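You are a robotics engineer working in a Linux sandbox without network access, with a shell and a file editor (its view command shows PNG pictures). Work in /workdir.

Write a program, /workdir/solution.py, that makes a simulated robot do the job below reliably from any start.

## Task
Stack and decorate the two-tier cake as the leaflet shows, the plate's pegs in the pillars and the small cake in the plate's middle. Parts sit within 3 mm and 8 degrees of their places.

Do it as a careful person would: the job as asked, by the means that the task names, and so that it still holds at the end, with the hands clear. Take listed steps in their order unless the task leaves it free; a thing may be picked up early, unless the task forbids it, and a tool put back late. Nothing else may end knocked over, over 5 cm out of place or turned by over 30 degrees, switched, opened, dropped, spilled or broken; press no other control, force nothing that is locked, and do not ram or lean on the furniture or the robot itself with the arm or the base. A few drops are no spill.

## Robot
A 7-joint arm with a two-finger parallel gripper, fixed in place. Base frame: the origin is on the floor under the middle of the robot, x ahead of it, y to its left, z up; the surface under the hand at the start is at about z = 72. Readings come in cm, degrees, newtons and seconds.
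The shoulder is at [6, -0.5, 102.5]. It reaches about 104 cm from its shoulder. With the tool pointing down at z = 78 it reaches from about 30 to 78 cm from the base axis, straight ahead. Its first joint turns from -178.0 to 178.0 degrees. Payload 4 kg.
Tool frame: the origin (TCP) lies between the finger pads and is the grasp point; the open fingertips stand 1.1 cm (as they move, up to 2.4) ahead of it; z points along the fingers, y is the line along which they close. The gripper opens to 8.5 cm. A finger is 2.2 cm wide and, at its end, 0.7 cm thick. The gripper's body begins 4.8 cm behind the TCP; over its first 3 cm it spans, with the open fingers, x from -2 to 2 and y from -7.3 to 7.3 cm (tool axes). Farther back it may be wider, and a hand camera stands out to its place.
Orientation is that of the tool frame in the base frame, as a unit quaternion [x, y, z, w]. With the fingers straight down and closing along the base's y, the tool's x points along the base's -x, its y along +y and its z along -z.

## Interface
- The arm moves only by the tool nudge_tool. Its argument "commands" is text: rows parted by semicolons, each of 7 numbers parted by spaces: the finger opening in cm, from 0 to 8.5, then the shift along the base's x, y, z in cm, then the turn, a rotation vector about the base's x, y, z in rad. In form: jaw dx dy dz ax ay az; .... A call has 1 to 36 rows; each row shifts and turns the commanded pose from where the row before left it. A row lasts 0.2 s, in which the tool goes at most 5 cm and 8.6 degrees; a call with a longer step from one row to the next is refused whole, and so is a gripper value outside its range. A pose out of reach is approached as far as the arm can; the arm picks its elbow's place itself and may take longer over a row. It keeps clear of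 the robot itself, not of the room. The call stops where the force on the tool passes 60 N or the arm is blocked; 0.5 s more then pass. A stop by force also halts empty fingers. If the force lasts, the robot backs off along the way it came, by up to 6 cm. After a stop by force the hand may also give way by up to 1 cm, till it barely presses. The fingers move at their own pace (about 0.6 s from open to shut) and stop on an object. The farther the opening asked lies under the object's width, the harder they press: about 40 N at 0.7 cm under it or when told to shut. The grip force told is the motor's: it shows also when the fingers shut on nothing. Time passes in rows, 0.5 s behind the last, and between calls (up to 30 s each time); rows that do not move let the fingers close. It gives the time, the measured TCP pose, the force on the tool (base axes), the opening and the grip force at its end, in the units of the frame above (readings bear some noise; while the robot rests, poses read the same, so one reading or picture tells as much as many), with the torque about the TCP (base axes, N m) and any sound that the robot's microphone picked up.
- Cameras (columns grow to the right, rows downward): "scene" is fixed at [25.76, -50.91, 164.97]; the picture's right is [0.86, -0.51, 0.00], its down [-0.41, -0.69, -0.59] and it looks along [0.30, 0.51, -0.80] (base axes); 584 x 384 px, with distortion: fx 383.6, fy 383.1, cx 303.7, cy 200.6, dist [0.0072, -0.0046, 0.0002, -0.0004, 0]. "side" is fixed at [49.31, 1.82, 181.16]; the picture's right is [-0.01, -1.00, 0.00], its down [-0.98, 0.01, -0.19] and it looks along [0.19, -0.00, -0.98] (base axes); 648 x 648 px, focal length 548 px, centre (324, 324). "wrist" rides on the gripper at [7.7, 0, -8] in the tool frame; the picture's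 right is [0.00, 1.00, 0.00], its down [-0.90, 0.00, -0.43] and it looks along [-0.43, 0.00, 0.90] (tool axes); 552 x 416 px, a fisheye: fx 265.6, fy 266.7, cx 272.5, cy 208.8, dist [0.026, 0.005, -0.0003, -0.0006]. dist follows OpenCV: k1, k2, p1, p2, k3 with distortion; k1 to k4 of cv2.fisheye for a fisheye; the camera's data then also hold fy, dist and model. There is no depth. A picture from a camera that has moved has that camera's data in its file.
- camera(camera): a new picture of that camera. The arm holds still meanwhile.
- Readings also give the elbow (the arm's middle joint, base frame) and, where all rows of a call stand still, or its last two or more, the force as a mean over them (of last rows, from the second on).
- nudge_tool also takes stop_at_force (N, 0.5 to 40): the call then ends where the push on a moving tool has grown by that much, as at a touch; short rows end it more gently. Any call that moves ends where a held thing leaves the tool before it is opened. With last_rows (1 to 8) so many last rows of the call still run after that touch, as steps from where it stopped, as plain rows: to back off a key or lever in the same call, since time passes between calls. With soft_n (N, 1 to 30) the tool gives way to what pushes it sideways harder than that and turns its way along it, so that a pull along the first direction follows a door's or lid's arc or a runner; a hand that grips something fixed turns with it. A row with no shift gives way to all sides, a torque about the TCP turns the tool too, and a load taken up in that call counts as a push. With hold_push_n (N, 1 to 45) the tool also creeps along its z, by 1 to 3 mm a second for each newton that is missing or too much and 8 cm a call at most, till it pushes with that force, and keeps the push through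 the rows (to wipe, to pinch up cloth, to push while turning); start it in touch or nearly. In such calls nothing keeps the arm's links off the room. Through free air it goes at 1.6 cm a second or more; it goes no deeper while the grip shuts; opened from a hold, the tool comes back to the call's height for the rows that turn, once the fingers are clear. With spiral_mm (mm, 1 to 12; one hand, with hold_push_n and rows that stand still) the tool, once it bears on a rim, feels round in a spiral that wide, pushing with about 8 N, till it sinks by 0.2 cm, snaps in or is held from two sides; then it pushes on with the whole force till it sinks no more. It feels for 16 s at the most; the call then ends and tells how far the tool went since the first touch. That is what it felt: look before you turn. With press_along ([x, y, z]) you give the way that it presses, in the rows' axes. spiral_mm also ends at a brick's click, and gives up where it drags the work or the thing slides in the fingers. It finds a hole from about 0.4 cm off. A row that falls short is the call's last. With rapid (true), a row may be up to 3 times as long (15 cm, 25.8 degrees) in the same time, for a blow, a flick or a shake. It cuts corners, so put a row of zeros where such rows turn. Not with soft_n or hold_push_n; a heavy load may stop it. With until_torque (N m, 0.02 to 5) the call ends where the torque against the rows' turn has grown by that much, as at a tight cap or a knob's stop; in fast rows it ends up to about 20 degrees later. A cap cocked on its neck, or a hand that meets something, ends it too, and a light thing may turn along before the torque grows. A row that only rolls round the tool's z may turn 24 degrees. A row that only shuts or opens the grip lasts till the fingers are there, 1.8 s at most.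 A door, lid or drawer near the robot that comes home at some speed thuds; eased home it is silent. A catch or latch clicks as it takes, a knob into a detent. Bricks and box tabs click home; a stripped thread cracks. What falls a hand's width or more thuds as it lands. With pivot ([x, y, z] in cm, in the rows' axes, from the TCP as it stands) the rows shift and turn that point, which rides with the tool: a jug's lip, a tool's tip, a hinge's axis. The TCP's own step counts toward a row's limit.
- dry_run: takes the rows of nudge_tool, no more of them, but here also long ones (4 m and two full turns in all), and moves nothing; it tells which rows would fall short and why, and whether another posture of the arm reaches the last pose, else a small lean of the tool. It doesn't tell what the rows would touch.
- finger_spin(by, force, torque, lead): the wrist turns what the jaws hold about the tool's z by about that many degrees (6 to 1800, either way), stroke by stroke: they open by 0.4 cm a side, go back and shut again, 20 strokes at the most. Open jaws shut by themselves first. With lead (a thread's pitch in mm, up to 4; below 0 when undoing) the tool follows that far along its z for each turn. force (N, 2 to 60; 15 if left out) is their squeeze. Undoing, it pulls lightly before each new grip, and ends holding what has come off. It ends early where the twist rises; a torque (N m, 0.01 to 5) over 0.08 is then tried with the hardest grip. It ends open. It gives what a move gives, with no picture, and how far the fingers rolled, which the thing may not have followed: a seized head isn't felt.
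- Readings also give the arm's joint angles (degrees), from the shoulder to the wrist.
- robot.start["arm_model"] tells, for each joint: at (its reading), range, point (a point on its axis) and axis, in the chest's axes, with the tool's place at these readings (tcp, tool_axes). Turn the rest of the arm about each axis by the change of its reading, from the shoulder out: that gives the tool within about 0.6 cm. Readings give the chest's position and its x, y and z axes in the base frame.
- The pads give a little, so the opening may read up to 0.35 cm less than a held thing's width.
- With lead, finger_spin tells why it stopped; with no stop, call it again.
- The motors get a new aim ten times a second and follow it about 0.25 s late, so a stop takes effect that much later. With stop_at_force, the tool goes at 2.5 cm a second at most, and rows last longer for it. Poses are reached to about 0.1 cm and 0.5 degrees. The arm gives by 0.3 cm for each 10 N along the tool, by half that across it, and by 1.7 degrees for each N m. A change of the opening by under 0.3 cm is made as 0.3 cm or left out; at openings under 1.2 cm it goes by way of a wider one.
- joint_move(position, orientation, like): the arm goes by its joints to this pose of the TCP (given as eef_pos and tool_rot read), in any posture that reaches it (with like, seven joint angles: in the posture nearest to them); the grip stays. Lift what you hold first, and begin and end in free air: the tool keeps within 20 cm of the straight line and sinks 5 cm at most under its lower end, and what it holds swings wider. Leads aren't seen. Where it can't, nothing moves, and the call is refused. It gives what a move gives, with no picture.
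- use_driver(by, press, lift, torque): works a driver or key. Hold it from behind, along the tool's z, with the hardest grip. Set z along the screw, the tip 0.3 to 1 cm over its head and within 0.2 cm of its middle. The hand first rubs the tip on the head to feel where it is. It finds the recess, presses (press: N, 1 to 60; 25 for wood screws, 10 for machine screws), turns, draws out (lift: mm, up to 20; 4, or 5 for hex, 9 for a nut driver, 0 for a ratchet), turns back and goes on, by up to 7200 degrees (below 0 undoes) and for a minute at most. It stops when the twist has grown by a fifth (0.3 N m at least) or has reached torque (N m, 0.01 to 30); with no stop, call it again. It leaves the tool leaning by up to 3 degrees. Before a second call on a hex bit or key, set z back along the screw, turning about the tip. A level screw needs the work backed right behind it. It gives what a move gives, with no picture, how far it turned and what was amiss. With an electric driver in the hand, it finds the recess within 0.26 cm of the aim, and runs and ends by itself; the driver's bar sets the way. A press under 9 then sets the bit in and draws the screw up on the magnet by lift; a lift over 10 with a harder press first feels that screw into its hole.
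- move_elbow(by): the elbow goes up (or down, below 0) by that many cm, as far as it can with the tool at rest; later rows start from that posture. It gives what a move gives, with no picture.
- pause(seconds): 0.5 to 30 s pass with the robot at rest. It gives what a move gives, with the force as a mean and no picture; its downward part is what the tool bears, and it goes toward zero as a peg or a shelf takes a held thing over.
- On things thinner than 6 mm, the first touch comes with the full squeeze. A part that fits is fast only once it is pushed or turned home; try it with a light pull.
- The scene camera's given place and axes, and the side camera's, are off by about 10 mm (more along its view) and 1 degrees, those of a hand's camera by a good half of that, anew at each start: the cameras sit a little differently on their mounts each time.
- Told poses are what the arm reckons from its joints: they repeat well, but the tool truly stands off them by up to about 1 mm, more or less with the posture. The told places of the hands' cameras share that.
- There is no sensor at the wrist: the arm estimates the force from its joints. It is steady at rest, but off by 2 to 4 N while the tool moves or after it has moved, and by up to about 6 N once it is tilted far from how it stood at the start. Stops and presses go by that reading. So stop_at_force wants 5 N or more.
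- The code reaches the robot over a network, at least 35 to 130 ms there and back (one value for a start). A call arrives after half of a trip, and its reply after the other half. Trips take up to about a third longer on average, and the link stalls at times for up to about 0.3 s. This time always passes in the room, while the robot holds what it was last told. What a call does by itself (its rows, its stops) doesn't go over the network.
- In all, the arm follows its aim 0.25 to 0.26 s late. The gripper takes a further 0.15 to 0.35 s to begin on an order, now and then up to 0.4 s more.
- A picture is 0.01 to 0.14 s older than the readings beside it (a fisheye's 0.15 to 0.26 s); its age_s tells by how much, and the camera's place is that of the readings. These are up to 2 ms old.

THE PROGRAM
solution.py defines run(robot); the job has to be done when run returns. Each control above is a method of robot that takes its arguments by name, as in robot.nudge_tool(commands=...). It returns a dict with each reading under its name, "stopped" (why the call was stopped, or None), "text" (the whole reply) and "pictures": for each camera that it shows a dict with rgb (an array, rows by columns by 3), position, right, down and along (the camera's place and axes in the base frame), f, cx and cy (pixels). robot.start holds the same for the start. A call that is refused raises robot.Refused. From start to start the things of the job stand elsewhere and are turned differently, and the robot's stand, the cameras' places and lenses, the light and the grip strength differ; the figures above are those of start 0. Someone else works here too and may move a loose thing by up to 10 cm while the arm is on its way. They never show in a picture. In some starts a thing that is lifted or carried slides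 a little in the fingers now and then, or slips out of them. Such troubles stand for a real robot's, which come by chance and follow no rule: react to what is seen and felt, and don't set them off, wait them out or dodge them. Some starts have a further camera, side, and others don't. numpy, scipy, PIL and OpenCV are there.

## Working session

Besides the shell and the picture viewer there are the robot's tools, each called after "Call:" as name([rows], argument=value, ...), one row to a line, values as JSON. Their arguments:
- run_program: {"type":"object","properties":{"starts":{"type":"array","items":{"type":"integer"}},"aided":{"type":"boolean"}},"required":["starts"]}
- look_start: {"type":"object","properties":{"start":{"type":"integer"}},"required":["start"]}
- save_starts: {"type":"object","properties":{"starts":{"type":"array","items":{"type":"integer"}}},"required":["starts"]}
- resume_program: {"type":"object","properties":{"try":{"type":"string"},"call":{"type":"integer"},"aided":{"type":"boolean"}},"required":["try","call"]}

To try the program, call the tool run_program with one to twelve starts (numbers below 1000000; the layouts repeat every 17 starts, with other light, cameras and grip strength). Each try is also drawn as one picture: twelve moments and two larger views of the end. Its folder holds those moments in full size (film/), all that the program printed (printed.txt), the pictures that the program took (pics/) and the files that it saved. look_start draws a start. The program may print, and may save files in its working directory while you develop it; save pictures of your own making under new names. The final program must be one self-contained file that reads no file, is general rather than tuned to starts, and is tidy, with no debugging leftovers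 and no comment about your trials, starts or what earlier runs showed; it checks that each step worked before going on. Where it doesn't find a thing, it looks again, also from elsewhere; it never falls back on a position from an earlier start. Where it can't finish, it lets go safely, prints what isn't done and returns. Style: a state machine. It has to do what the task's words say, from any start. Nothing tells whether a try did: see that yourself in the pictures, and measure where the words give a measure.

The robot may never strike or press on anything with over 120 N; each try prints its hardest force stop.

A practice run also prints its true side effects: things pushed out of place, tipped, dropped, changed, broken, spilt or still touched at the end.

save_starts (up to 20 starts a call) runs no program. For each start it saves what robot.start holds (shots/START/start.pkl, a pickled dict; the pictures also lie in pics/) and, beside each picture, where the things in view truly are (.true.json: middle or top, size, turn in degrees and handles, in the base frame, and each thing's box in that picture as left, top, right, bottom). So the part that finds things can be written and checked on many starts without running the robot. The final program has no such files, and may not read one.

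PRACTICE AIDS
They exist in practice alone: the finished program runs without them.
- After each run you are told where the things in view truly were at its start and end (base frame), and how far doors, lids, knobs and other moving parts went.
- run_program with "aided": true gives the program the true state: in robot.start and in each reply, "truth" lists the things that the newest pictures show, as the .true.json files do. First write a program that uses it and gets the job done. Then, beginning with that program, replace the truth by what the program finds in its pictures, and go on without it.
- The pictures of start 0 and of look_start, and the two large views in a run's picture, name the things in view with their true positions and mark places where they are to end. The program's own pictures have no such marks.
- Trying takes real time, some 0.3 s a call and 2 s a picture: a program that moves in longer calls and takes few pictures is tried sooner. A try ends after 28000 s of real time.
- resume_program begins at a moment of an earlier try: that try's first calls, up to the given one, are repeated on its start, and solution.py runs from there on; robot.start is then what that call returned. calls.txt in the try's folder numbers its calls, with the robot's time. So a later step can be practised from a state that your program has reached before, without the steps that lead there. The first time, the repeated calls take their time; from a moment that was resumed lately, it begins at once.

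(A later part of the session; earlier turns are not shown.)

```bash
cd /workdir && cat src/10_geometry.py src/20_arm.py src/30_camera.py src/40_parts.py
```

```text
"""Stack and decorate the two-tier cake with one arm and its wrist camera.

The job is a state machine (class Job). Lengths are in cm, in the robot's base frame
unless a frame is named. A part's own frame has its origin in the middle of its foot
and its z along its upright axis.
"""
import itertools
import math
from dataclasses import dataclass, field, replace

import cv2
import numpy as np
from scipy.optimize import least_squares
from scipy.spatial.transform import Rotation


class Setback(Exception):
    """A step did not work out; the state machine looks again and retries it."""


# ---------------------------------------------------------------------- geometry

EX, EY, UP = np.eye(3)


def norm(v):
    return np.linalg.norm(v, axis=-1)


def unit(v):
    v = np.asarray(v, float)
    return v / np.maximum(norm(v), 1e-12)[..., None]


def level(v):
    """The horizontal part of a vector."""
    return np.asarray(v, float) * [1, 1, 0]


def heading(azimuth, dip=0.0):
    """The direction at an azimuth, dipping below the horizontal (degrees)."""
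    a, d = math.radians(azimuth), math.radians(dip)
    return np.array([math.cos(a) * math.cos(d), math.sin(a) * math.cos(d), -math.sin(d)])


def azimuth_of(v):
    return math.degrees(math.atan2(v[1], v[0]))


def wrap(angle, period=360.0):
    return (angle + period / 2) % period - period / 2


def angle_between(a, b):
    return math.degrees(math.acos(np.clip(unit(a) @ unit(b), -1, 1)))


def spin(axis, degrees):
    return Rotation.from_rotvec(unit(axis) * math.radians(degrees)).as_matrix()


def axes(z, x):
    """The rotation with this z axis whose x axis comes nearest to x."""
    z = unit(z)
    x = unit(x - z * np.dot(x, z))
    return np.column_stack([x, np.cross(z, x), z])


def circle(radius, z=0.0, count=48):
    a = np.arange(count) * 2 * np.pi / count
    return np.column_stack([radius * np.cos(a), radius * np.sin(a), np.full(count, float(z))])


def cheapest(costs, count):
    """The indices of the lowest finite costs, in order."""
    return [int(index) for index in np.argsort(costs)[:count] if np.isfinite(costs[index])]


class Pose:
    """A rigid frame; calling it maps points from that frame to its parent."""

    def __init__(self, p=(0, 0, 0), R=np.eye(3)):
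        self.p, self.R = np.array(p, float), np.array(R, float)
        self.x, self.y, self.z = self.R.T

    def __call__(self, points):
        return np.asarray(points, float) @ self.R.T + self.p

    def __mul__(self, other):
        return Pose(self(other.p), self.R @ other.R)

    def inverse(self):
        return Pose(-self.p @ self.R, self.R.T)

    def moved(self, shift):
        return Pose(self.p + shift, self.R)

    def turned(self, rotation, about):
        return Pose(rotation @ (self.p - about) + about, rotation @ self.R)

    def turn_to(self, other):
        """The rotation vector that takes this frame's axes to the other's."""
        return Rotation.from_matrix(other.R @ self.R.T).as_rotvec()

    def towards(self, other, share):
        turn = Rotation.from_rotvec(share * self.turn_to(other)).as_matrix()
        return Pose(self.p + share * (other.p - self.p), turn @ self.R)


def upright(p, yaw=0.0):
    return Pose(p, spin(UP, yaw))


# A solid is a function that gives the distance of points from its surface.

def box(pose, low, high):
    middle, half = np.add(high, low) / 2, np.subtract(high, low) / 2
    local = pose.inverse()

    def distance(points):
        d = np.abs(local(points) - middle) - half
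        return norm(np.maximum(d, 0)) + np.minimum(d.max(-1), 0)
    return distance


def cylinder(pose, radius, low, high):
    local = pose.inverse()

    def distance(points):
        q = local(points)
        side = np.hypot(q[..., 0], q[..., 1]) - radius
        end = np.abs(q[..., 2] - (low + high) / 2) - (high - low) / 2
        return np.hypot(np.maximum(side, 0), np.maximum(end, 0)) + np.minimum(np.maximum(side, end), 0)
    return distance


def clearance(solids, centres, radii):
    """The least distance between the solids and each set of balls."""
    return np.min([(solid(centres) - radii).min(-1) for solid in solids], axis=0)


# ---------------------------------------------------------------------- the arm

JAW_OPEN = 8.5
PAD_HALF_WIDTH = 1.1
PAD_THICKNESS = 0.75
CAMERA_SEAT = np.array([7.7, 0.0, -8.0])


def fingertip(gap):
    """How far the fingertips stand ahead of the TCP at an opening."""
    return math.sqrt(5.75 ** 2 - (gap / 2 - 0.57) ** 2) - 3.3


def finger_balls(gap):
    """Balls (x, y, z, radius; tool frame) that fill both fingers."""
    tip, y = fingertip(gap), gap / 2
    balls = [(x, y + out, tip, 0.0) for x in (-1.1, 1.1) for out in (0, PAD_THICKNESS)]
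    balls += [(x, y + 0.38, tip - back, 0.38) for x in (-0.75, 0, 0.75) for back in (0.38, 1.1, 1.9, 2.7, 3.4)]
    elbow = 5.2 + 0.15 * gap
    for x in (-0.7, 0.7):
        balls += [(x, y + 1.0, tip - 3.0, 0.6), (x, y + 1.6, tip - 4.2, 0.8), (x, y + 2.4, tip - 5.1, 0.7),
                  (x, (y + 2.4 + elbow) / 2, (tip - 11.9) / 2, 0.8), (x, elbow, -6.8, 0.8), (x, 4.6, -8.4, 0.9),
                  (1.8 * x, y + 0.9, tip - 4.6, 0.6), (1.8 * x, y / 2 + 1.1, (tip - 10.6) / 2, 0.6)]
    balls = np.array(balls)
    return np.vstack([balls, balls * [1, -1, 1, 1]])


def hand_balls(gap):
    """Balls that fill the fingers, the palm, the camera and the wrist."""
    palm = [(0, y, -6.8, 2.0) for y in (-2, 0, 2)] + [(0, 0, z, 4.0) for z in (-11.5, -14)]
    camera = [(7.7, y, -9, 2.2) for y in (-1, 1)] + [(5, 0, -11, 2.0)]
    wrist = [(0, 0, z, 4.8) for z in np.arange(-18, -32, -3.25)]
    return np.vstack([finger_balls(gap), palm, camera, wrist])


def hand_clearance(solids, poses, balls):
    """For each tool pose, the clearance of balls that ride with the tool."""
    p, R = np.array([pose.p for pose in poses]), np.array([pose.R for pose in poses])
    return clearance(solids, balls[:, :3] @ R.transpose(0, 2, 1) + p[:, None], balls[:, 3])


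def level_way(start, goal, rise=0.0, long_way=False, count=11):
    """Poses up from one pose, across and down to another, on which a level x axis stays level."""
    turn = wrap(azimuth_of(goal.x) - azimuth_of(start.x))
    turn -= long_way * math.copysign(360, turn)
    first, last = (pose.moved((max(start.p[2], goal.p[2]) + rise - pose.p[2]) * UP) for pose in (start, goal))
    unturned = last.turned(spin(UP, -turn), last.p)
    across = [first.towards(unturned, share) for share in np.linspace(0, 1, count)]
    across = [pose.turned(spin(UP, share * turn), pose.p) for pose, share in zip(across, np.linspace(0, 1, count))]
    return [start, start.towards(first, 0.5), *across, last.towards(goal, 0.5), goal]


class Kinematics:
    """Forward and inverse kinematics of the shoulder-elbow-wrist arm (radians)."""

    def __init__(self, start):
        model, chest = start['arm_model'], np.array(start['chest position'], float)
        self.zero, self.limits = np.radians(model['at']), np.radians(model['range'])
        self.points, self.axes = np.array(model['point']) + chest, unit(model['axis'])
        self.tool = Pose(np.array(model['tcp']) + chest, Rotation.from_quat(start['tool_rot']).as_matrix())
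        self.shoulder = np.append(self.points[0, :2], self.points[1, 2])
        self.lengths = norm(np.diff([*self.points[1::2], self.tool.p], axis=0))

    def forward(self, q):
        """Tool positions and rotations, joint points and joint axes for rows of joint angles."""
        R, t = np.tile(np.eye(3), (len(q), 1, 1)), np.zeros((len(q), 3))
        points, joint_axes = [], []
        for point, axis, angle in zip(self.points, self.axes, (q - self.zero).T):
            points.append(R @ point + t)
            joint_axes.append(R @ axis)
            R = R @ Rotation.from_rotvec(angle[:, None] * axis).as_matrix()
            t = points[-1] - R @ point
        return R @ self.tool.p + t, R @ self.tool.R, np.stack(points, 1), np.stack(joint_axes, 1)

    def pose(self, q):
        p, R = self.forward(q[None])[:2]
        return Pose(p[0], R[0])

    def postures(self, poses):
        """Rough joint angles [pose, variant] for some elbow swivels and both wrist flips, and their strain."""
        p, R = np.array([pose.p for pose in poses]), np.array([pose.R for pose in poses])
        upper, fore, hand = self.lengths
        reach = p - hand * R[:, :, 2] - self.shoulder
        span, along = norm(reach), unit(reach)
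        rise = unit(UP - along * along[:, 2:])
        lead = (span ** 2 + upper ** 2 - fore ** 2) / (2 * span)
        bulge = np.sqrt(np.maximum(upper ** 2 - lead ** 2, 0))
        angles, strains = [], []
        for swivel in np.radians([0, -20, 20, -40, 40]):
            elbow = along * lead[:, None] + bulge[:, None] * (math.cos(swivel) * rise
                                                              + math.sin(swivel) * np.cross(along, rise))
            q1 = np.arctan2(elbow[:, 1], elbow[:, 0])
            q2 = np.arccos(np.clip(elbow[:, 2] / upper, -1, 1))
            link = Rotation.from_euler('ZY', np.column_stack([q1, q2]))
            forearm = link.inv().apply(unit(reach - elbow))
            q3, q4 = np.arctan2(forearm[:, 1], forearm[:, 0]), np.arccos(np.clip(forearm[:, 2], -1, 1))
            link = link * Rotation.from_euler('ZY', np.column_stack([q3, q4]))
            W = link.inv().as_matrix() @ (R * [-1, -1, 1])
            for flip in (1, -1):
                q5 = np.arctan2(flip * W[:, 1, 2], flip * W[:, 0, 2])
                q6 = flip * np.arccos(np.clip(W[:, 2, 2], -1, 1))
                q7 = np.arctan2(flip * W[:, 2, 1], -flip * W[:, 2, 0])
                q = np.column_stack([q1, q2, -q3, q4, -q5, q6, -q7])
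                room = np.degrees(np.minimum(q - self.limits[:, 0], self.limits[:, 1] - q))
                room[:, 5] = np.minimum(room[:, 5], np.degrees(np.abs(q6)) - 8)
                strain = (np.maximum(1 - room / [30, 30, 30, 20, 50, 15, 40], 0) ** 2).sum(1)
                strain += 1.5 * swivel ** 2 + 0.1 * q5 ** 2 + 0.02 * q7 ** 2
                angles.append(q)
                strains.append(np.where((room.min(1) > 2) & (span < upper + fore - 0.2), strain, np.inf))
        return np.stack(angles, 1), np.stack(strains, 1)

    def exact(self, q, pose):
        """The joint angles next to q that put the tool at the pose."""
        for _ in range(8):
            p, R, points, joint_axes = (value[0] for value in self.forward(q[None]))
            error = np.append(pose.p - p, 30 * Pose(p, R).turn_to(pose))
            jacobian = np.vstack([np.cross(joint_axes, p - points).T, 30 * joint_axes.T])
            q = q + jacobian.T @ np.linalg.solve(jacobian @ jacobian.T + 3 * np.eye(6), error)
        return q

    def body(self, q, balls):
        """Centres and radii of the balls on the tool and along the forearm, for rows of joint angles."""
        p, R, points, _ = self.forward(q)
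        share = np.linspace(0, 1, 7)[:, None]
        forearm = points[:, 3, None] * (1 - share) + points[:, 5, None] * share
        centres = np.concatenate([balls[:, :3] @ R.transpose(0, 2, 1) + p[:, None], forearm], 1)
        return centres, np.append(balls[:, 3], np.full(len(share), 5.5))


class Arm:
    """Moves the tool and keeps the latest readings."""

    def __init__(self, robot):
        self.robot = robot
        self.kinematics = Kinematics(robot.start)
        self.jaw = JAW_OPEN
        self.load = np.zeros((0, 4))
        self._read(robot.start)
        self.aim = self.pose
        self.way_out = None     # the pose in free air from which the work at hand began

    def _read(self, reply):
        self.pose = Pose(reply['eef_pos'], Rotation.from_quat(reply['tool_rot']).as_matrix())
        self.q = np.radians(reply['joint angles'])
        self.gap, self.squeeze = reply['finger_gap'], reply['gripper_force']
        self.force = np.array(reply['contact_force'], float)
        self.stopped = reply['stopped']

    def balls(self):
        return np.vstack([hand_balls(self.gap), self.load])

    def rows(self, rows, **options):
        """Run rows of (opening, shift, turn) in one call."""
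        text = '; '.join(' '.join(f'{value:.4f}' for value in (jaw, *shift, *turn)) for jaw, shift, turn in rows)
        self._read(self.robot.nudge_tool(commands=text, **options))
        for self.jaw, shift, turn in rows:
            self.aim = Pose(self.aim.p + shift, Rotation.from_rotvec(turn).as_matrix() @ self.aim.R)
        if self.stopped or not self.is_at(self.aim, 0.6, 3):
            self.aim = self.pose

    def is_at(self, pose, within, degrees):
        return norm(pose.p - self.pose.p) < within and np.degrees(norm(self.pose.turn_to(pose))) < degrees

    def set_jaw(self, opening):
        self.rows([(min(max(opening, 0.0), JAW_OPEN), np.zeros(3), np.zeros(3))])

    def pinch(self, width, press):
        """Shut the fingers on a rigid part, press cm under its width; True if they have met it."""
        for deeper in (0, 0.3):
            self.set_jaw(width - press - deeper)
            self.rest()
            if self.squeeze > 4:
                break
        return self.squeeze > 4 and width - 0.6 < self.gap < width + 0.7

    def grips(self):
        return self.squeeze > 4 and self.gap > 0.25

    def rest(self):
        """Stand still until the arm has settled."""
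        self._read(self.robot.pause(seconds=0.5))

    def _stride(self, goal, speed, **options):
        shift, turn = goal.p - self.aim.p, self.aim.turn_to(goal)
        count = max(1, math.ceil(max(norm(shift) / (0.2 * speed), np.degrees(norm(turn)) / min(8, 0.8 * speed))))
        self.rows([(self.jaw, shift / count, turn / count)] * min(count, 36), **options)
        return count <= 36

    def line(self, goal, speed=20.0):
        """Move straight to a pose at a speed in cm/s."""
        for _ in range(6):
            if self.is_at(goal, 0.02, 0.1):
                return
            if self._stride(goal, speed) and self.is_at(goal, 0.3 if self.stopped else 0.6, 3):
                return
            if self.stopped and 'held thing' not in self.stopped:
                break
        raise Setback(f'the tool did not get to its goal ({self.stopped or "out of reach"})')

    def withdraw(self):
        """Go back to free air from the work at hand."""
        way_out, self.way_out = self.way_out, None
        if way_out:
            self.line(way_out, 4)

    def feel(self, goal, speed, force):
        """Move slowly to a pose; True if something was touched on the way."""
        for _ in range(6):
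            if self._stride(goal, speed, stop_at_force=force) or self.stopped:
                break
        return bool(self.stopped)

    def creep(self, goals, point, speed, force):
        """Feel through some poses, steering a point (tool frame) by its readings; gives how far short it ends."""
        for goal in goals:
            if self.feel(self.aim.moved(goal(point) - self.pose(point)), speed, force):
                break
        return norm(goals[-1](point) - self.pose(point))
< truncated lines 360-386 >
... np.maximum((ample - clear) / (ample - least), 0) ** 2, np.inf)
        free = np.flatnonzero(np.isfinite(costs))
        if len(free):
            costs[free] += self.strain([tracks[index] for index in free], solids, onward)[0]
        return costs

    def travel_to_best(self, tracks, costs, solids):
        """Go to the beginning of the cheapest track that can be got to; gives its index."""
        for index in cheapest(costs, 6):
            way = self._way(tracks[index], solids)
            if way:
                self.way_out = None
                for start, end in zip(way, way[1:]):
                    self._swing(start, end, tracks[index][0] if end is way[-1] else self.kinematics.pose(end))
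                self.line(tracks[index][0])
                self.way_out = tracks[index][0]
                return index
        raise Setback('there is no clear way to a pose')

    def glide_to_best(self, tracks, costs, solids, speed=10.0):
        """Like travel_to_best, but on straight moves that keep the tool's x axis level; None if there is no way."""
        for index in cheapest(costs, 12):
            rises = np.repeat((0, 5, 11, 18), 2)
            ways = [level_way(self.pose, tracks[index][0], rise, number % 2) for number, rise in enumerate(rises)]
            effort = self.rate(ways, solids, self.balls(), 1.2, 2.5, True) + rises / 10 + np.tile((0, 1), 4)
            effort += self.strain([way + tracks[index] for way in ways], solids, True)[0]
            for best in cheapest(effort, 1):
                self.way_out = None
                for pose in ways[best][1:]:
                    self.line(pose, speed)
                self.way_out = tracks[index][0]
                return index
        return None

    def travel(self, track, solids):
        self.travel_to_best([track], [0.0], solids)

    def _way(self, track, solids):
        """The postures to pass, by the joints, on the lowest clear way to a track; None if there is none."""
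        goal = track[0]
        strain, rough = self.strain([track], solids)
        if not np.isfinite(strain[0]):
            return None
        last = self.kinematics.exact(rough[0], goal)
        if self._is_clear([self.q, last], solids):
            return [self.q, last]
        for rise, pull in sorted(itertools.product((4, 8, 13, 19, 26), (0, 8, 16)), key=sum):
            height = max(self.pose.p[2], goal.p[2]) + rise
            over = [self.kinematics.exact(q, pose.moved(UP * (height - pose.p[2]) - pull * unit(level(pose.p))))
                    for q, pose in ((self.q, self.pose), (last, goal))]
            if self._is_clear([self.q, *over, last], solids):
                return [self.q, *over, last]
        return None

    def _is_clear(self, way, solids):
        q = np.vstack([np.linspace(a, b, 2 + int(np.abs(b - a).max() / 0.04)) for a, b in zip(way, way[1:])])
        limits = self.kinematics.limits
        if (np.array(way[1:]) < limits[:, 0]).any() or (np.array(way[1:]) > limits[:, 1]).any():
            return False
        centres, radii = self.kinematics.body(q, self.balls())
        clear = clearance(solids, centres, radii)
        wanted = np.minimum(2.5, np.minimum(*(clear[end] - 0.3 + 0.3 * norm(centres - centres[end]).max(1)
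                                              for end in (0, -1))))
        return bool((clear >= wanted).all())

    def _swing(self, start, end, pose, depth=0):
        """Go by the joints from one posture to the next, in halves where the robot would take a detour."""
        track = self.kinematics.forward(np.linspace(start, end, 9))[0]
        direct = (norm(track - np.linspace(track[0], track[-1], 9)).max() < 14
                  and track[:, 2].min() > min(track[0, 2], track[-1, 2]) - 3)
        if direct:
            try:
                self._read(self.robot.joint_move(position=pose.p.tolist(), like=np.degrees(end).tolist(),
                                                 orientation=Rotation.from_matrix(pose.R).as_quat().tolist()))
                self.aim = self.pose
            except self.robot.Refused:
                direct = False
        if not direct:
            if depth >= 3:
                raise Setback('the arm refuses a move')
            middle = (start + end) / 2
            self._swing(start, middle, self.kinematics.pose(middle), depth + 1)
            self._swing(middle, end, pose, depth + 1)
        elif not self.is_at(pose, 2.0, 6):
            raise Setback(f'the arm stopped on its way ({self.stopped})')


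# ---------------------------------------------------------------------- the camera

BOARD_COLOUR = np.array([92, 140, 98], np.float32)


class View:
    """One picture of the wrist camera."""

    def __init__(self, picture, tool, gap, camera):
        self.rgb = camera.balanced(cv2.GaussianBlur(picture['rgb'].astype(np.float32), (0, 0), 0.5))
        self.told = Pose(picture['position'], np.column_stack([picture[k] for k in ('right', 'down', 'along')]))
        self.focal = np.array([picture['f'], picture['fy']])
        self.centre = np.array([picture['cx'], picture['cy']])
        self.distortion = np.array(picture['dist'], float)
        self.tool, self.gap, self.camera = tool, gap, camera
        self._open, self._shadings = None, {}

    @property
    def pose(self):
        return self.told * self.camera.correction

    def _stretch(self, angle):
        return 1 + angle ** 2 * np.polyval(self.distortion[::-1], angle ** 2)

    def project(self, points):
        pose = self.pose
        q = (np.asarray(points, float) - pose.p) @ pose.R
        radius = np.hypot(q[..., 0], q[..., 1]) + 1e-9
        angle = np.minimum(np.arctan2(radius, q[..., 2]), 1.8)
        return q[..., :2] * (angle * self._stretch(angle) / radius)[..., None] * self.focal + self.centre

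    def rays(self, pixels):
        m = (np.asarray(pixels, float) - self.centre) / self.focal
        angle = radius = norm(m) + 1e-9
        for _ in range(6):
            angle = radius / self._stretch(angle)
        return np.concatenate([m * (np.sin(angle) / radius)[..., None], np.cos(angle)[..., None]], -1) @ self.pose.R.T

    def on_level(self, pixels, height):
        """Where the rays through pixels meet a horizontal plane."""
        rays, eye = self.rays(pixels), self.pose.p
        return eye + rays * ((height - eye[2]) / np.minimum(rays[..., 2], -1e-3))[..., None]

    @property
    def open(self):
        """1 where the picture shows the room, 0 on the fingers and outside the lens's circle."""
        if self._open is None or self._open[0] is not self.camera.correction:
            rows, columns = np.indices(self.rgb.shape[:2])
            mask = (np.hypot(columns - self.centre[0], rows - self.centre[1]) < 1.08 * self.focal[0]).astype(np.float32)
            balls = finger_balls(self.gap)
            centres = self.tool(balls[:, :3])
            radii = self.focal[0] * (balls[:, 3] + self.camera.doubt) / norm(centres - self.pose.p)
            for pixel, radius in zip(self.project(centres), radii):
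                cv2.circle(mask, tuple(int(value) for value in pixel), int(radius), 0, -1)
            self._open = self.camera.correction, mask
        return self._open[1]

    def shading(self, colour):
        """How well each pixel matches a colour, from 0 to 1."""
        if colour not in self._shadings:
            self._shadings[colour] = colour(*cv2.split(self.rgb)).astype(np.float32)
        return self._shadings[colour]

    def sample(self, image, points):
        return sample(image, self.project(points))

    def shows(self, points):
        return self.sample(self.open, points) > 0.99


def sample(image, pixels):
    """The image's values at any array of pixel positions."""
    flat = np.asarray(pixels, np.float32).reshape(-1, 2)
    padded = np.resize(flat, (len(flat) // 1024 + 1, 1024, 2))
    values = cv2.remap(image, padded, None, cv2.INTER_LINEAR).reshape(-1, *image.shape[2:])
    return values[:len(flat)].reshape(np.shape(pixels)[:-1] + image.shape[2:])


def grid(pose, half_x, half_y, step):
    """Points of a pose's xy plane, in rows and columns."""
    x, y = (step * np.arange(-round(half / step), round(half / step) + 1) for half in (half_x, half_y))
    return pose.p + x[:, None, None] * pose.x + y[None, :, None] * pose.y


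class Camera:
    """Takes wrist pictures and knows how far the camera sits off its told place."""

    def __init__(self, arm):
        self.arm = arm
        self.correction = Pose()
        self.doubt = 0.8
        self.gain = np.ones(3, np.float32)

    def balanced(self, rgb):
        """The picture scaled so that the green board has its standard colour."""
        board = rgb[(rgb[..., 1] > 1.15 * rgb[..., 0]) & (rgb[..., 1] > 1.1 * rgb[..., 2]) & (rgb[..., 1] > 70)]
        if len(board) > 8000:
            self.gain = BOARD_COLOUR / np.median(board, axis=0)
        return rgb * self.gain

    def look(self):
        self.arm.rest()
        picture = self.arm.robot.camera(camera='wrist')['pictures']['wrist']
        return View(picture, self.arm.pose, self.arm.gap, self)


def viewpoint(target, distance, azimuth, lean, sight=10.0):
    """The tool pose that shows a target from a distance, the camera on the tool's side at that azimuth.

    The tool leans by so many degrees towards the camera's side; the target lies sight degrees
    off the tool's z, seen from the camera.
    """
    R = axes(heading(azimuth, 90 - lean), heading(azimuth, -lean))
    seen = CAMERA_SEAT + distance * np.array([-math.sin(math.radians(sight)), 0, math.cos(math.radians(sight))])
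    return Pose(target - R @ seen, R)

# ---------------------------------------------------------------------- the parts

TABLE_TOP = 72.0
BOARD_TOP = 73.0
BOARD_HALF = np.array([17.0, 36.0])
HOLDER_PLACES = np.array([(-0.65, -15, 0), (10.35, -14.5, 0), (10.87, 13.5, 0),
                          (9.37, 19.5, 0), (10.87, 25.5, 0), (9.37, 31.5, 0)])
LARGE_HEIGHT = 7.72
HOLES = np.array([(0, 0, 0), (1, 1, 0), (-1, 1, 0), (-1, -1, 0), (1, -1, 0)]) * 3.4
SPIGOT = 2.0
PEG = 1.0

# Weights of red, green and blue that make a colour's edges stand out against the board.
WHITE = np.array([0.5, -0.68, 0.5], np.float32)
RED = np.array([1, -1, 0], np.float32)
GOLD = np.array([0.8, -0.28, -0.35], np.float32)


def ramp(value, low, high):
    return np.clip((value - low) / (high - low), 0, 1)


def is_green(r, g, b):
    return ramp((g - np.maximum(r, b)) / (g + 20), 0.06, 0.16)


def is_pale(r, g, b):
    return (1 - is_green(r, g, b)) * ramp(np.minimum(np.minimum(r, g), b), 90, 130)


def is_red(r, g, b):
    return ramp((r - g) / (r + g + 30), 0.22, 0.34) * ramp(b - g, -25, -10)


def is_pink(r, g, b):
    return ramp((r - g) / (r + g + 30), 0.02, 0.12) * ramp(b - g, -15, 0)


def is_gold(r, g, b):
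    glare = 0.8 * ramp(np.minimum(r, g), 150, 180) * (1 - is_green(r, g, b))
    return np.maximum(ramp((np.minimum(r, g) - b) / (r + 30), 0.1, 0.25), glare)


def lathe(*profile, count=24):
    """The corners of a round convex piece with these (radius, z) steps."""
    return np.vstack([circle(radius, z, count) for radius, z in profile])


def heart_half(side):
    rim = np.vstack([circle(1.03, count=24)[:, :2] + (1.05, 6.29), [(0, 3.85)]])
    return np.array([(side * x, y, z) for x, z in rim for y in (-0.32, 0.32)])


@dataclass(eq=False)
class Kind:
    """What is known beforehand about a sort of part."""
    name: str
    pieces: list                 # convex pieces that make its silhouette
    drums: list                  # (radius, low, high) of the cylinders that bound it
    rests: tuple = ()            # (tilt, height of its middle, height of its widest level) on a flat top
    period: float = 0.0          # degrees after which its upright look repeats; 0 if it is round
    holders: tuple = ()          # the holders that it may stand in
    colour: object = is_pale
    tint: np.ndarray = field(default_factory=WHITE.copy)

    @property
    def height(self):
        return max(high for _, _, high in self.drums)

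    @property
    def size(self):
        return max(self.height, 2 * max(radius for radius, _, _ in self.drums))

    def middle(self, pose):
        return pose([0, 0, self.height / 2])

    def resting(self, middle, yaw, tilt):
        R = spin(UP, yaw) @ spin(EX, tilt)
        return Pose(middle - R[:, 2] * self.height / 2, R)

    def solids(self, pose):
        if self is HEART:
            return [cylinder(pose, *drum) for drum in self.drums[:2]] + [box(pose, (-2.1, -0.3, 4.6), (2.1, 0.3, 7.3))]
        return [cylinder(pose, *drum) for drum in self.drums]

    def balls(self, pose):
        """Balls that roughly fill the part."""
        balls = []
        for radius, low, high in self.drums:
            size = min(radius, (high - low) / 2)
            for z in np.linspace(low + size, high - size, math.ceil((high - low) / size / 2 + 0.2)):
                balls += [(*point, size) for point in pose(circle(radius - size, z, 1 if radius - size < 0.2 else 16))]
        return np.array(balls)


HOLDER = Kind('holder', [lathe((1.15, 0), (1.15, 2.25))], [(1.15, 0, 2.25)])
LARGE = Kind('large cake',
             [lathe((10.5, 0), (10.5, 0.6), count=72), lathe((8.5, 0.6), (8.5, 7.2), (8.0, 7.72), count=72)],
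             [(10.5, 0, 0.7), (9.0, 0, 2.2), (8.55, 0, LARGE_HEIGHT)], [(0, LARGE_HEIGHT / 2, 7.4)])
SMALL = Kind('small cake',
             [lathe((5.26, 0), (5.26, 0.42), count=48), lathe((4.77, 0), (4.77, 4.89), (4.44, 5.31), count=48)],
             [(5.3, 0, 0.9), (4.8, 0, 5.3)], [(0, 2.65, 5.0)])
PLATE = Kind('separator plate',
             [lathe((6.7, 1.0), (6.79, 1.25), (6.79, 1.51), count=72)]
             + [lathe((0.17, 0), (0.4, 0.45), (0.4, 1.0), count=12) + place for place in HOLES[1:]],
             [(6.8, 1.0, 1.5)], [(0, 0.75, 1.5)])
PILLAR = Kind('pillar',
              [lathe((0.3, 0), (0.5, 0.35), (0.5, 2)), lathe((1.15, 2), (1.15, 2.5), (0.88, 2.8)),
               lathe((0.86, 2), (0.86, 8)), lathe((1.15, 6.86), (1.15, 8))],
              [(0.5, 0, 2), (1.15, 2, 2.6), (0.9, 2, 8), (1.15, 6.8, 8)], [(90.5, 1.15, 1.15)], holders=(2, 3, 4, 5))
ROSE = Kind('rose',
            [np.vstack([circle(2.09, 3.83, 5), lathe((1.27, 2.3), (1.6, 3.0), (1.43, 4.23), (0.97, 4.71))]),
             lathe((0.1, 0), (0.26, 0.5), (0.26, 1.9), count=12)],
            [(0.3, 0, 2), (1.85, 2, 4.1), (1.3, 4, 4.7)], [(0, 2.35, 3.7), (60, 1.3, 1.9)], 72,
            colour=is_red, tint=RED)
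WREATH = Kind('wreath', [lathe((0.54, 0.8), (0.59, 1.03), count=12) + place for place in circle(2.21, count=10)],
              [(2.8, 0, 1.2)], [(0, 0.6, 1.0)], 36, colour=is_pink, tint=RED)
HEART = Kind('heart',
             [lathe((0.1, 0), (0.22, 0.5), (0.22, 4.2), count=12), lathe((0.74, 1.98), (0.74, 2.32)),
              heart_half(1), heart_half(-1)],
             [(0.25, 0, 4.8), (0.8, 2, 2.35), (2.1, 5.2, 7.3)], [(96, 0.75, 0.7)], 180, holders=(1,),
             colour=is_gold, tint=GOLD)
```

```bash
cd /workdir && sed -n 215,252p src/20_arm.py; cat src/50_sight.py src/55_search.py src/58_calibration.py
```

```text
        """Feel through some poses, steering a point (tool frame) by its readings; gives how far short it ends."""
        for goal in goals:
            if self.feel(self.aim.moved(goal(point) - self.pose(point)), speed, force):
                break
        return norm(goals[-1](point) - self.pose(point))

    def lower(self, goal, point, heights, speed=0.35, force=6.0):
        """Creep down through some heights over a pose."""
        return self.creep([goal.moved(height * UP) for height in heights], point, speed, force)

    def strain(self, tracks, solids, onward=False):
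        """For each track (poses to pass on straight moves) the strain of the easiest posture, and how it begins.

        With onward, the tracks begin where the arm stands, in the posture that it has.
        """
        q, strain = self.kinematics.postures([pose for track in tracks for pose in track])
        able = np.isfinite(strain)
        if able.any():
            clear = clearance(solids, *self.kinematics.body(q[able], np.zeros((0, 4))))
            strain[able] += np.where(clear > 0.5, np.maximum(1 - clear / 5, 0), np.inf)
        q = q.reshape(len(tracks), -1, *q.shape[1:])
        strain = strain.reshape(q.shape[:3]).max(1)
        strain[np.abs(np.diff(q, axis=1)).max((1, 3), initial=0) > 1.2] = np.inf
        change = norm(q[:, 0] - self.q)
        strain += np.where(change < 2.2, 0, np.inf) if onward else 0.03 * change
        best, index = strain.argmin(1), np.arange(len(tracks))
        return strain[index, best], q[index, 0, best]

    def rate(self, tracks, solids, balls, least, ample, onward=False):
        """The cost of each track: its strain, plus more the less room the balls on the tool have."""
        clear = hand_clearance(solids, [pose for track in tracks for pose in track], balls).reshape(len(tracks), -1).min(1)
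        costs = np.where(clear > least, 2 * np.maximum((ample - clear) / (ample - least), 0) ** 2, np.inf)
        free = np.flatnonzero(np.isfinite(costs))
        if len(free):
            costs[free] += self.strain([tracks[index] for index in free], solids, onward)[0]
        return costs

    def travel_to_best(self, tracks, costs, solids):

# ---------------------------------------------------------------------- measuring in pictures

def outline(view, pieces, pose, spacing=3.0):
    """Points (part frame) along a part's silhouette in a view, and the outward normals there."""
    hulls, points, normals, owners = [], [], [], []
    for number, piece in enumerate(pieces):
        pixels = view.project(pose(piece))
        order = cv2.convexHull(pixels.astype(np.float32), returnPoints=False)[:, 0]
        corners, hull = piece[order], pixels[order]
        sides = np.roll(hull, -1, 0) - hull
        outward = unit(sides[:, ::-1] * [1, -1])
        ends = np.cumsum(norm(sides))
        along = np.arange(spacing / 2, ends[-1], spacing)
        side = np.searchsorted(ends, along)
        share = ((ends[side] - along) / norm(sides)[side])[:, None]
        points.append(corners[side] * share + np.roll(corners, -1, 0)[side] * (1 - share))
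        normals.append(outward[side])
        owners.append(np.full(len(side), number))
        hulls.append((outward, (outward * hull).sum(1)))
    points, normals, owners = np.vstack(points), np.vstack(normals), np.concatenate(owners)
    beside = view.project(pose(points)) + 2 * normals
    free = view.shows(pose(points))
    for number, (outward, limits) in enumerate(hulls):
        free &= (owners == number) | ((beside @ outward.T - limits).max(1) > 0.5)
    return points[free], normals[free]


def edges(image, pixels, normals, reach):
    """How far along each normal the image falls off most clearly, and by how much it falls there."""
    offsets = np.arange(-reach - 2, reach + 2.1, 0.5)
    across = normals[:, None, ::-1] * [1, -1]
    line = pixels[:, None] + offsets[:, None] * normals[:, None]
    profile = sum(sample(image, line + aside * across) for aside in (-1, 0, 1)) / 3
    fall, offsets = profile[:, :-6] - profile[:, 6:], offsets[3:-3]
    peaks = (fall[:, 1:-1] >= fall[:, :-2]) & (fall[:, 1:-1] >= fall[:, 2:])
    best = 1 + (peaks * fall[:, 1:-1] * np.exp(-0.5 * (offsets[1:-1] / reach) ** 2)).argmax(1)
    index = np.arange(len(pixels))
    before, at, after = (fall[index, best + step] for step in (-1, 0, 1))
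    shift = np.clip(0.25 * (after - before) / np.maximum(2 * at - before - after, 1e-3), -0.25, 0.25)
    return offsets[best] + shift, at * peaks[index, best - 1]


def fit(kind, guess, views, leeway, frame=None, reaches=(8, 5, 3, 2.5)):
    """Move a guessed pose till the part's silhouette lies on the edges in the views.

    leeway: how far it may plausibly shift along and turn about the frame's axes (cm, degrees).
    Gives the pose and the share of the silhouette that edges confirm in each view.
    """
    frame = np.eye(3) if frame is None else frame
    middle = kind.middle(guess)

    def placed(change):
        shift, turn = frame @ (change * leeway)[:3], frame @ np.radians(change * leeway)[3:]
        return guess.turned(Rotation.from_rotvec(turn).as_matrix(), middle).moved(shift)

    def misses(change):
        pose = placed(change)
        return np.concatenate([((view.project(pose(points)) - marks) * normals).sum(1)
                               for view, points, normals, marks, _ in found])

    change, images = np.zeros(6), [view.rgb @ kind.tint for view in views]
    for reach in reaches:
        found = []
        for view, image in zip(views, images):
            points, normals = outline(view, kind.pieces, placed(change))
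            pixels = view.project(placed(change)(points))
            offsets, falls = edges(image, pixels, normals, reach)
            found.append((view, points, normals, pixels + offsets[:, None] * normals, np.clip(falls / 15 - 0.4, 0, 1)))
        clarity = np.concatenate([entry[-1] for entry in found])
        for _ in range(3):
            miss = misses(change)
            slopes = np.column_stack([(misses(change + 1e-3 * step) - miss) * 1e3 for step in np.eye(6)])
            weights = clarity / (1 + (miss / (0.3 * reach)) ** 2) / (0.5 * reach) ** 2
            change -= np.linalg.solve((slopes.T * weights) @ slopes + np.eye(6), (slopes.T * weights) @ miss + change)
    confirmed = np.split((np.abs(misses(change)) < 1.5) & (clarity > 0.4), np.cumsum([len(entry[1]) for entry in found]))
    return placed(change), np.array([hits.mean() if len(hits) > 8 else 0.0 for hits in confirmed[:-1]])


def silhouette(view, kind, pose):
    mask = np.zeros(view.open.shape, np.uint8)
    for piece in kind.pieces:
        cv2.fillConvexPoly(mask, cv2.convexHull(view.project(pose(piece)).round().astype(np.int32)), 1)
    return mask


def drift(kind, hold, before, after, reach=14):
    """By how many pixels a held part has shifted between two views; infinite if it is not found again."""
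    mask = cv2.dilate(silhouette(before, kind, before.tool * hold), np.ones((5, 5), np.uint8)) * before.open
    left, top, width, height = cv2.boundingRect(mask.astype(np.uint8))
    window = np.s_[top:top + height, left:left + width]
    old, new = (np.sqrt(norm(np.concatenate([cv2.Sobel(view.rgb, -1, *way) for way in ((1, 0), (0, 1))], -1)))
                for view in (before, after))
    around = np.pad(new, reach)[top:top + height + 2 * reach, left:left + width + 2 * reach]
    score = np.nan_to_num(cv2.matchTemplate(around, old[window], cv2.TM_CCOEFF_NORMED, mask=mask[window]))
    best = np.unravel_index(score.argmax(), score.shape)
    return norm(np.subtract(best, reach)) if score[best] > 0.33 else np.inf


def round_marks(marked, points, roundness):
    """The centres of the small round patches of a mask over a grid of level points."""
    step, centres = norm(points[1, 0] - points[0, 0]), []
    for contour in cv2.findContours(marked.astype(np.uint8), cv2.RETR_LIST, cv2.CHAIN_APPROX_NONE)[0]:
        moments = cv2.moments(contour)
        radius = step * math.sqrt(moments['m00'] / math.pi)
        if 0.25 < radius < 0.9 and step * cv2.minEnclosingCircle(contour)[1] < roundness * radius:
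            centres.append(points[0, 0] + step * np.array([moments['m01'], moments['m10'], 0]) / moments['m00'])
    return np.reshape(centres, (-1, 3))


def dark_dots(view, middle, half):
    """The holes in a pale level surface around a point."""
    points = grid(Pose(middle), half, half, 0.04)
    shade = view.sample(view.rgb[..., 1], points)
    ground = cv2.morphologyEx(cv2.blur(shade, (5, 5)), cv2.MORPH_CLOSE, np.ones((55, 55), np.uint8))
    return round_marks((shade < 0.72 * ground) & (ground > 130), points, 1.3)


def pink_rings(view, middle, half):
    """The pink rims of holes in a level surface around a point."""
    points = grid(Pose(middle), half, half, 0.04)
    red, green, _ = cv2.split(view.sample(view.rgb, points))
    return round_marks(red - green > 0.12 * (red + green + 30), points, 1.6)

class Search:
    """Finds parts on the table in a few views; what has been found is blanked out of them."""
    STEP = 0.15

    def __init__(self, views, board):
        self.views, self.board = views, board
        self.unexplained = [view.open.copy() for view in views]
        self.taken = []

    def blank(self, kind, pose):
        self.taken += kind.solids(pose)
        for view, mask in zip(self.views, self.unexplained):
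            mask *= 1 - silhouette(view, kind, pose)

    def evidence(self, colour, points):
        """From 1 where every view shows the colour at a point to -1 where none does; 0 where none sees it."""
        shown, weights = [], []
        for view, mask in zip(self.views, self.unexplained):
            pixels = view.project(points)
            shown.append(sample(view.shading(colour), pixels))
            if colour in (is_pale, is_gold):
                behind = points + (points - view.pose.p) * (points[..., 2:] - BOARD_TOP) / (view.pose.p[2] - points[..., 2:])
                shown[-1] = np.minimum(shown[-1], 1 - 0.4 * ramp(overhang(self.board, behind), 0, 1))
            weights.append((sample(mask, pixels) > 0.99) * norm(points - view.pose.p) ** -4)
        shown, weights = np.array(shown), np.array(weights)
        mean = (shown * weights).sum(0) / (weights.sum(0) + 1e-15)
        least = np.where(weights > 0.15 * weights.max(0), shown, 1).min(0)
        return np.where(weights.any(0), mean + least - 1, 0).astype(np.float32)

    def _stencil(self, kind, pose, height):
        """Weights that favour the part's colour inside its plan at a height and another colour around it."""
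        pieces = [piece for piece in map(pose, kind.pieces) if piece[:, 2].max() > height - 0.5]
        half = int((np.abs(np.vstack(pieces)[:, :2]).max() + 1.2) / self.STEP)
        plan = np.zeros((2 * half + 1,) * 2, np.uint8)
        for piece in pieces:
            corners = 16 * (piece[:, 1::-1] / self.STEP + half)
            cv2.fillConvexPoly(plan, cv2.convexHull(corners.astype(np.int32)), 1, shift=4)
        away = cv2.distanceTransform(1 - plan, cv2.DIST_L2, 3) * self.STEP
        around = (away > 0.15) & (away < 0.9)
        return (plan / plan.sum() - 0.6 * around / around.sum()).astype(np.float32)

    def _on_table(self, kind, tilt, middle, widest):
        """Likely poses of such a part resting so on the board or the table, from the best match down."""
        points = grid(self.board.moved(widest * UP), *(BOARD_HALF + 10), self.STEP)
        evidence = self.evidence(kind.colour, points)
        if kind.size < 9:
            wide = cv2.morphologyEx(evidence, cv2.MORPH_OPEN, np.ones((int(5 / self.STEP),) * 2, np.uint8))
            evidence -= np.maximum(wide, 0)
        allowed = overhang(self.board, points) < 6
        found = []
        for yaw in np.arange(0, 360, 10) if tilt else np.linspace(0, kind.period, 4 if kind.period else 1, False):
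            stencil = self._stencil(kind, kind.resting(middle * UP, yaw, tilt), widest)
            score = np.where(allowed, cv2.filter2D(evidence, -1, stencil, borderType=cv2.BORDER_CONSTANT), -2)
            for _ in range(2):
                best = np.unravel_index(score.argmax(), score.shape)
                place = points[best] + (middle - widest) * UP
                found.append((score[best], kind.resting(place, azimuth_of(self.board.x) + yaw, tilt)))
                cv2.circle(score, (int(best[1]), int(best[0])), int(3 / self.STEP), -2, -1)
        found.sort(key=lambda guess: -guess[0])
        poses = []
        for score, pose in found:
            if score > max(0.35, found[0][0] - 0.45) and len(poses) < 12 and not any(
                    norm(pose.p - other.p) < 2.5 and norm(pose.turn_to(other)) < 0.2 for other in poses):
                poses.append(pose)
        return poses + [other for pose in poses for other in self._off_board(kind, pose)]

    def _off_board(self, kind, pose):
        """How a part at the board's edge may stand instead: on the table, or tipped over the edge."""
        middle = kind.middle(pose)
        if overhang(self.board, middle) < -1.2:
            return []
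        outward = max((sign * axis for axis in (self.board.x, self.board.y) for sign in (1, -1)),
                      key=lambda way: overhang(self.board, middle + way))
        eye = min((view.pose.p for view in self.views), key=lambda eye: norm(eye - middle))
        sight = (middle - eye) / abs(middle[2] - eye[2])
        return [pose.moved(sight * (BOARD_TOP - TABLE_TOP)), pose.turned(spin(np.cross(UP, outward), 10), middle)]

    def _in_holders(self, kind):
        """Poses of such a part in those holders over which its colour shows."""
        poses = []
        for holder in kind.holders:
            pose = self.board * Pose(HOLDER_PLACES[holder] + 0.2 * UP)
            probes = pose(circle(0.85, 7.9, 12) if kind is PILLAR else circle(0.1, 6.0, 4))
            shown = [view.sample(view.shading(kind.colour), probes).mean() for view in nearest_views(self.views, probes[0], 3)]
            if shown and np.mean(shown) > 0.5:
                poses += [pose * upright((0, 0, 0), yaw) for yaw in range(0, int(kind.period) or 1, 20)]
        return poses

    def find(self, kind):
        """The pose of the most convincing part of this kind that is left, or None."""
        best, best_merit = None, 0.62
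        for guess in self._in_holders(kind) + [pose for rest in kind.rests for pose in self._on_table(kind, *rest)]:
            views = nearest_views(self.views, kind.middle(guess), 3)
            if views:
                pose, shares = settle(kind, guess, views)
                rise = abs(kind.middle(pose)[2] - kind.middle(guess)[2])
                merit = (shares.max() + shares.mean()) / 2 - 0.1 * max(rise - 0.3, 0)
                if merit > best_merit and all(solid(kind.middle(pose)) > 0.3 for solid in self.taken):
                    best, best_merit = pose, merit
        if best:
            self.blank(kind, best)
        return best


def nearest_views(views, point, count):
    """The nearest of the views that show a point from above."""
    views = [view for view in views if view.shows(point) and angle_between(view.pose.p - point, UP) < 58]
    return sorted(views, key=lambda view: norm(view.pose.p - point))[:count]


def settle(kind, guess, views):
    """Fit a part that rests on something."""
    lying = guess.z[2] < 0.8
    roll = 0.001 if not kind.period else 5 if lying and kind is HEART else 20
    return fit(kind, guess, views, np.array([0.5, 0.5, 0.5, 3, 12 if lying else 3, roll]), guess.R)


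def laid_flat(kind, pose, views):
    """The pose refitted as the part rests on the flat board, where the views agree to that."""
    middle, tilt = kind.middle(pose), angle_between(pose.z, UP)
    for rest, height, _ in kind.rests:
        if abs(tilt - rest) < 6 and abs(middle[2] - BOARD_TOP - height) < 0.45:
            R = spin(np.cross(UP, pose.z), rest - tilt) @ pose.R
            if kind is HEART and rest:
                R = axes(R[:, 2], np.cross(UP, pose.z) * (np.cross(UP, pose.z) @ pose.x))
            flat = Pose(level(middle) + (BOARD_TOP + height) * UP - R[:, 2] * kind.height / 2, R)
            flat, shares = fit(kind, flat, views, np.array([0.3, 0.3, 0.001, 0.001, 0.001, 5]), reaches=(4, 2.5))
            if shares.mean() > fit(kind, pose, views, np.full(6, 0.001), reaches=(2.5,))[1].mean() - 0.2:
                return flat
    return pose


def overhang(board, points):
    """How far points lie outside the board's edge; below 0 on the board."""
    return (np.abs(board.inverse()(points)[..., :2]) - BOARD_HALF).max(-1)


def find_board(view):
    """The board's rough pose in an overview, or None."""
    best, merit = None, 0.15
    for yaw in range(-12, 13, 2):
        points = grid(upright((57, -5, BOARD_TOP), yaw), 40, 60, 0.5)
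        evidence = (view.shows(points) * (view.sample(view.shading(is_green), points) - 0.3)).astype(np.float32)
        score = cv2.blur(evidence, tuple(int(4 * half + 1) for half in BOARD_HALF[::-1]), borderType=cv2.BORDER_CONSTANT)
        if score.max() > merit:
            best, merit = upright(points[np.unravel_index(score.argmax(), score.shape)], yaw), score.max()
    return best


def fit_board(board, views):
    """Refine the board's pose on its edges."""
    points, outward = [], []
    for axis, sign in itertools.product((0, 1), (-1, 1)):
        for along in np.arange(2 - BOARD_HALF[1 - axis], BOARD_HALF[1 - axis] - 1, 1.0):
            outward.append(sign * np.eye(3)[axis])
            points.append(outward[-1] * BOARD_HALF[axis] + along * np.eye(3)[1 - axis])
    points, outward = np.array(points), np.array(outward)
    slopes = np.column_stack([outward[:, :2], np.cross(points, outward)[:, 2]])
    for reach in (2.5, 1.0, 0.5):
        offsets = np.arange(-reach, reach + 0.01, 0.05)
        rows, misses = [], []
        for view in views:
            lines = board(points[:, None] + offsets[:, None] * outward[:, None])
            green = view.sample(view.shading(is_green), lines)
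            inside = ((board(points) - view.pose.p) * (outward @ board.R.T)).sum(1) > 0
            good = inside & view.shows(lines).all(1) & (green[:, :3].min(1) > 0.8) & (green[:, -3:].max(1) < 0.2)
            rows.append(slopes[good])
            misses.append(green[good].sum(1) * 0.05 - reach)
        rows, misses = np.vstack(rows), np.concatenate(misses)
        if len(rows) > 20:
            x, y, turn = least_squares(lambda c: np.append(rows @ c - misses, 0.1 * c), np.zeros(3),
                                       loss='cauchy', f_scale=0.15 * reach).x
            board = board * upright((x, y, 0), math.degrees(turn))
    return board


def hole_sightings(view, guess):
    """The large cake's top, and its holes (number, pixel), where a view shows their pattern near a guess."""
    dots = dark_dots(view, guess.p, 8.5)
    for centre in dots[norm(dots - guess.p) < 3.3]:
        ring = dots[np.abs(norm(dots - centre) - norm(HOLES[1])) < 0.9] - centre
        if len(ring) >= 2:
            yaw = np.degrees(np.angle(np.exp(4j * np.arctan2(ring[:, 1], ring[:, 0])).sum())) / 4 - 45
            top = upright(centre, azimuth_of(guess.x) + wrap(yaw - azimuth_of(guess.x), 90))
            apart = norm(top(HOLES)[:, None] - dots)
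            return top, [(number, view.project(dots[row.argmin()])) for number, row in enumerate(apart) if row.min() < 1]
    return None, []


def calibrate(camera, views, top):
    """Find how the camera sits on the hand from the large cake's holes in several views; gives the cake's top."""
    sightings = []
    for view in views:
        seen, holes = hole_sightings(view, top)
        if seen:
            top = seen
            numbers, pixels = zip(*holes)
            sightings.append((view, HOLES[list(numbers)], np.array(pixels)))
    if len(sightings) < 5:
        raise Setback('the holes of the large cake are not seen')

    def placed(unknowns):
        camera.correction = Pose(unknowns[:3], Rotation.from_rotvec(unknowns[3:6]).as_matrix())
        return upright(top.p + unknowns[6:9], azimuth_of(top.x) + unknowns[9])

    def misses(unknowns):
        cake, arm_errors = placed(unknowns), unknowns[10:].reshape(-1, 3)
        errors = [(view.project(cake(holes) + error) - pixels).ravel() / 0.15
                  for (view, holes, pixels), error in zip(sightings, arm_errors)]
        return np.concatenate([*errors, arm_errors.ravel() / 0.04, [(cake.p[2] - BOARD_TOP - LARGE_HEIGHT) / 0.1]])

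    rough = least_squares(misses, np.zeros(10 + 3 * len(sightings)))
    fine = least_squares(misses, rough.x, loss='cauchy', f_scale=2.5)
    if np.percentile(np.abs(fine.fun), 85) > 3:
        camera.correction = Pose()
        raise Setback('the views of the large cake do not agree')
    camera.doubt = 0.25
    return placed(fine.x)


def dot_offsets(view, points, within, marks=dark_dots):
    """For level points, how far off each the mark next to it is seen; NaN where there is none."""
    middle = points.mean(0)
    dots = marks(view, middle, np.abs(points - middle).max() + within + 2)
    offsets = np.full(points.shape, np.nan)
    for number, point in enumerate(points):
        near = dots[norm(dots - point) < within]
        if len(near) == 1 and view.shows(near[0] + circle(0.7, count=8)).all():
            offsets[number] = near[0] - point
    return offsets


def hole_offset(view, cake, within):
    """How far off a pose the small cake is seen, by the hole in its top; None if that is not seen."""
    offset = dot_offsets(view, cake([(SMALL.height + 0.1) * UP]), within, pink_rings)[0]
    return None if np.isnan(offset[0]) else offset
```

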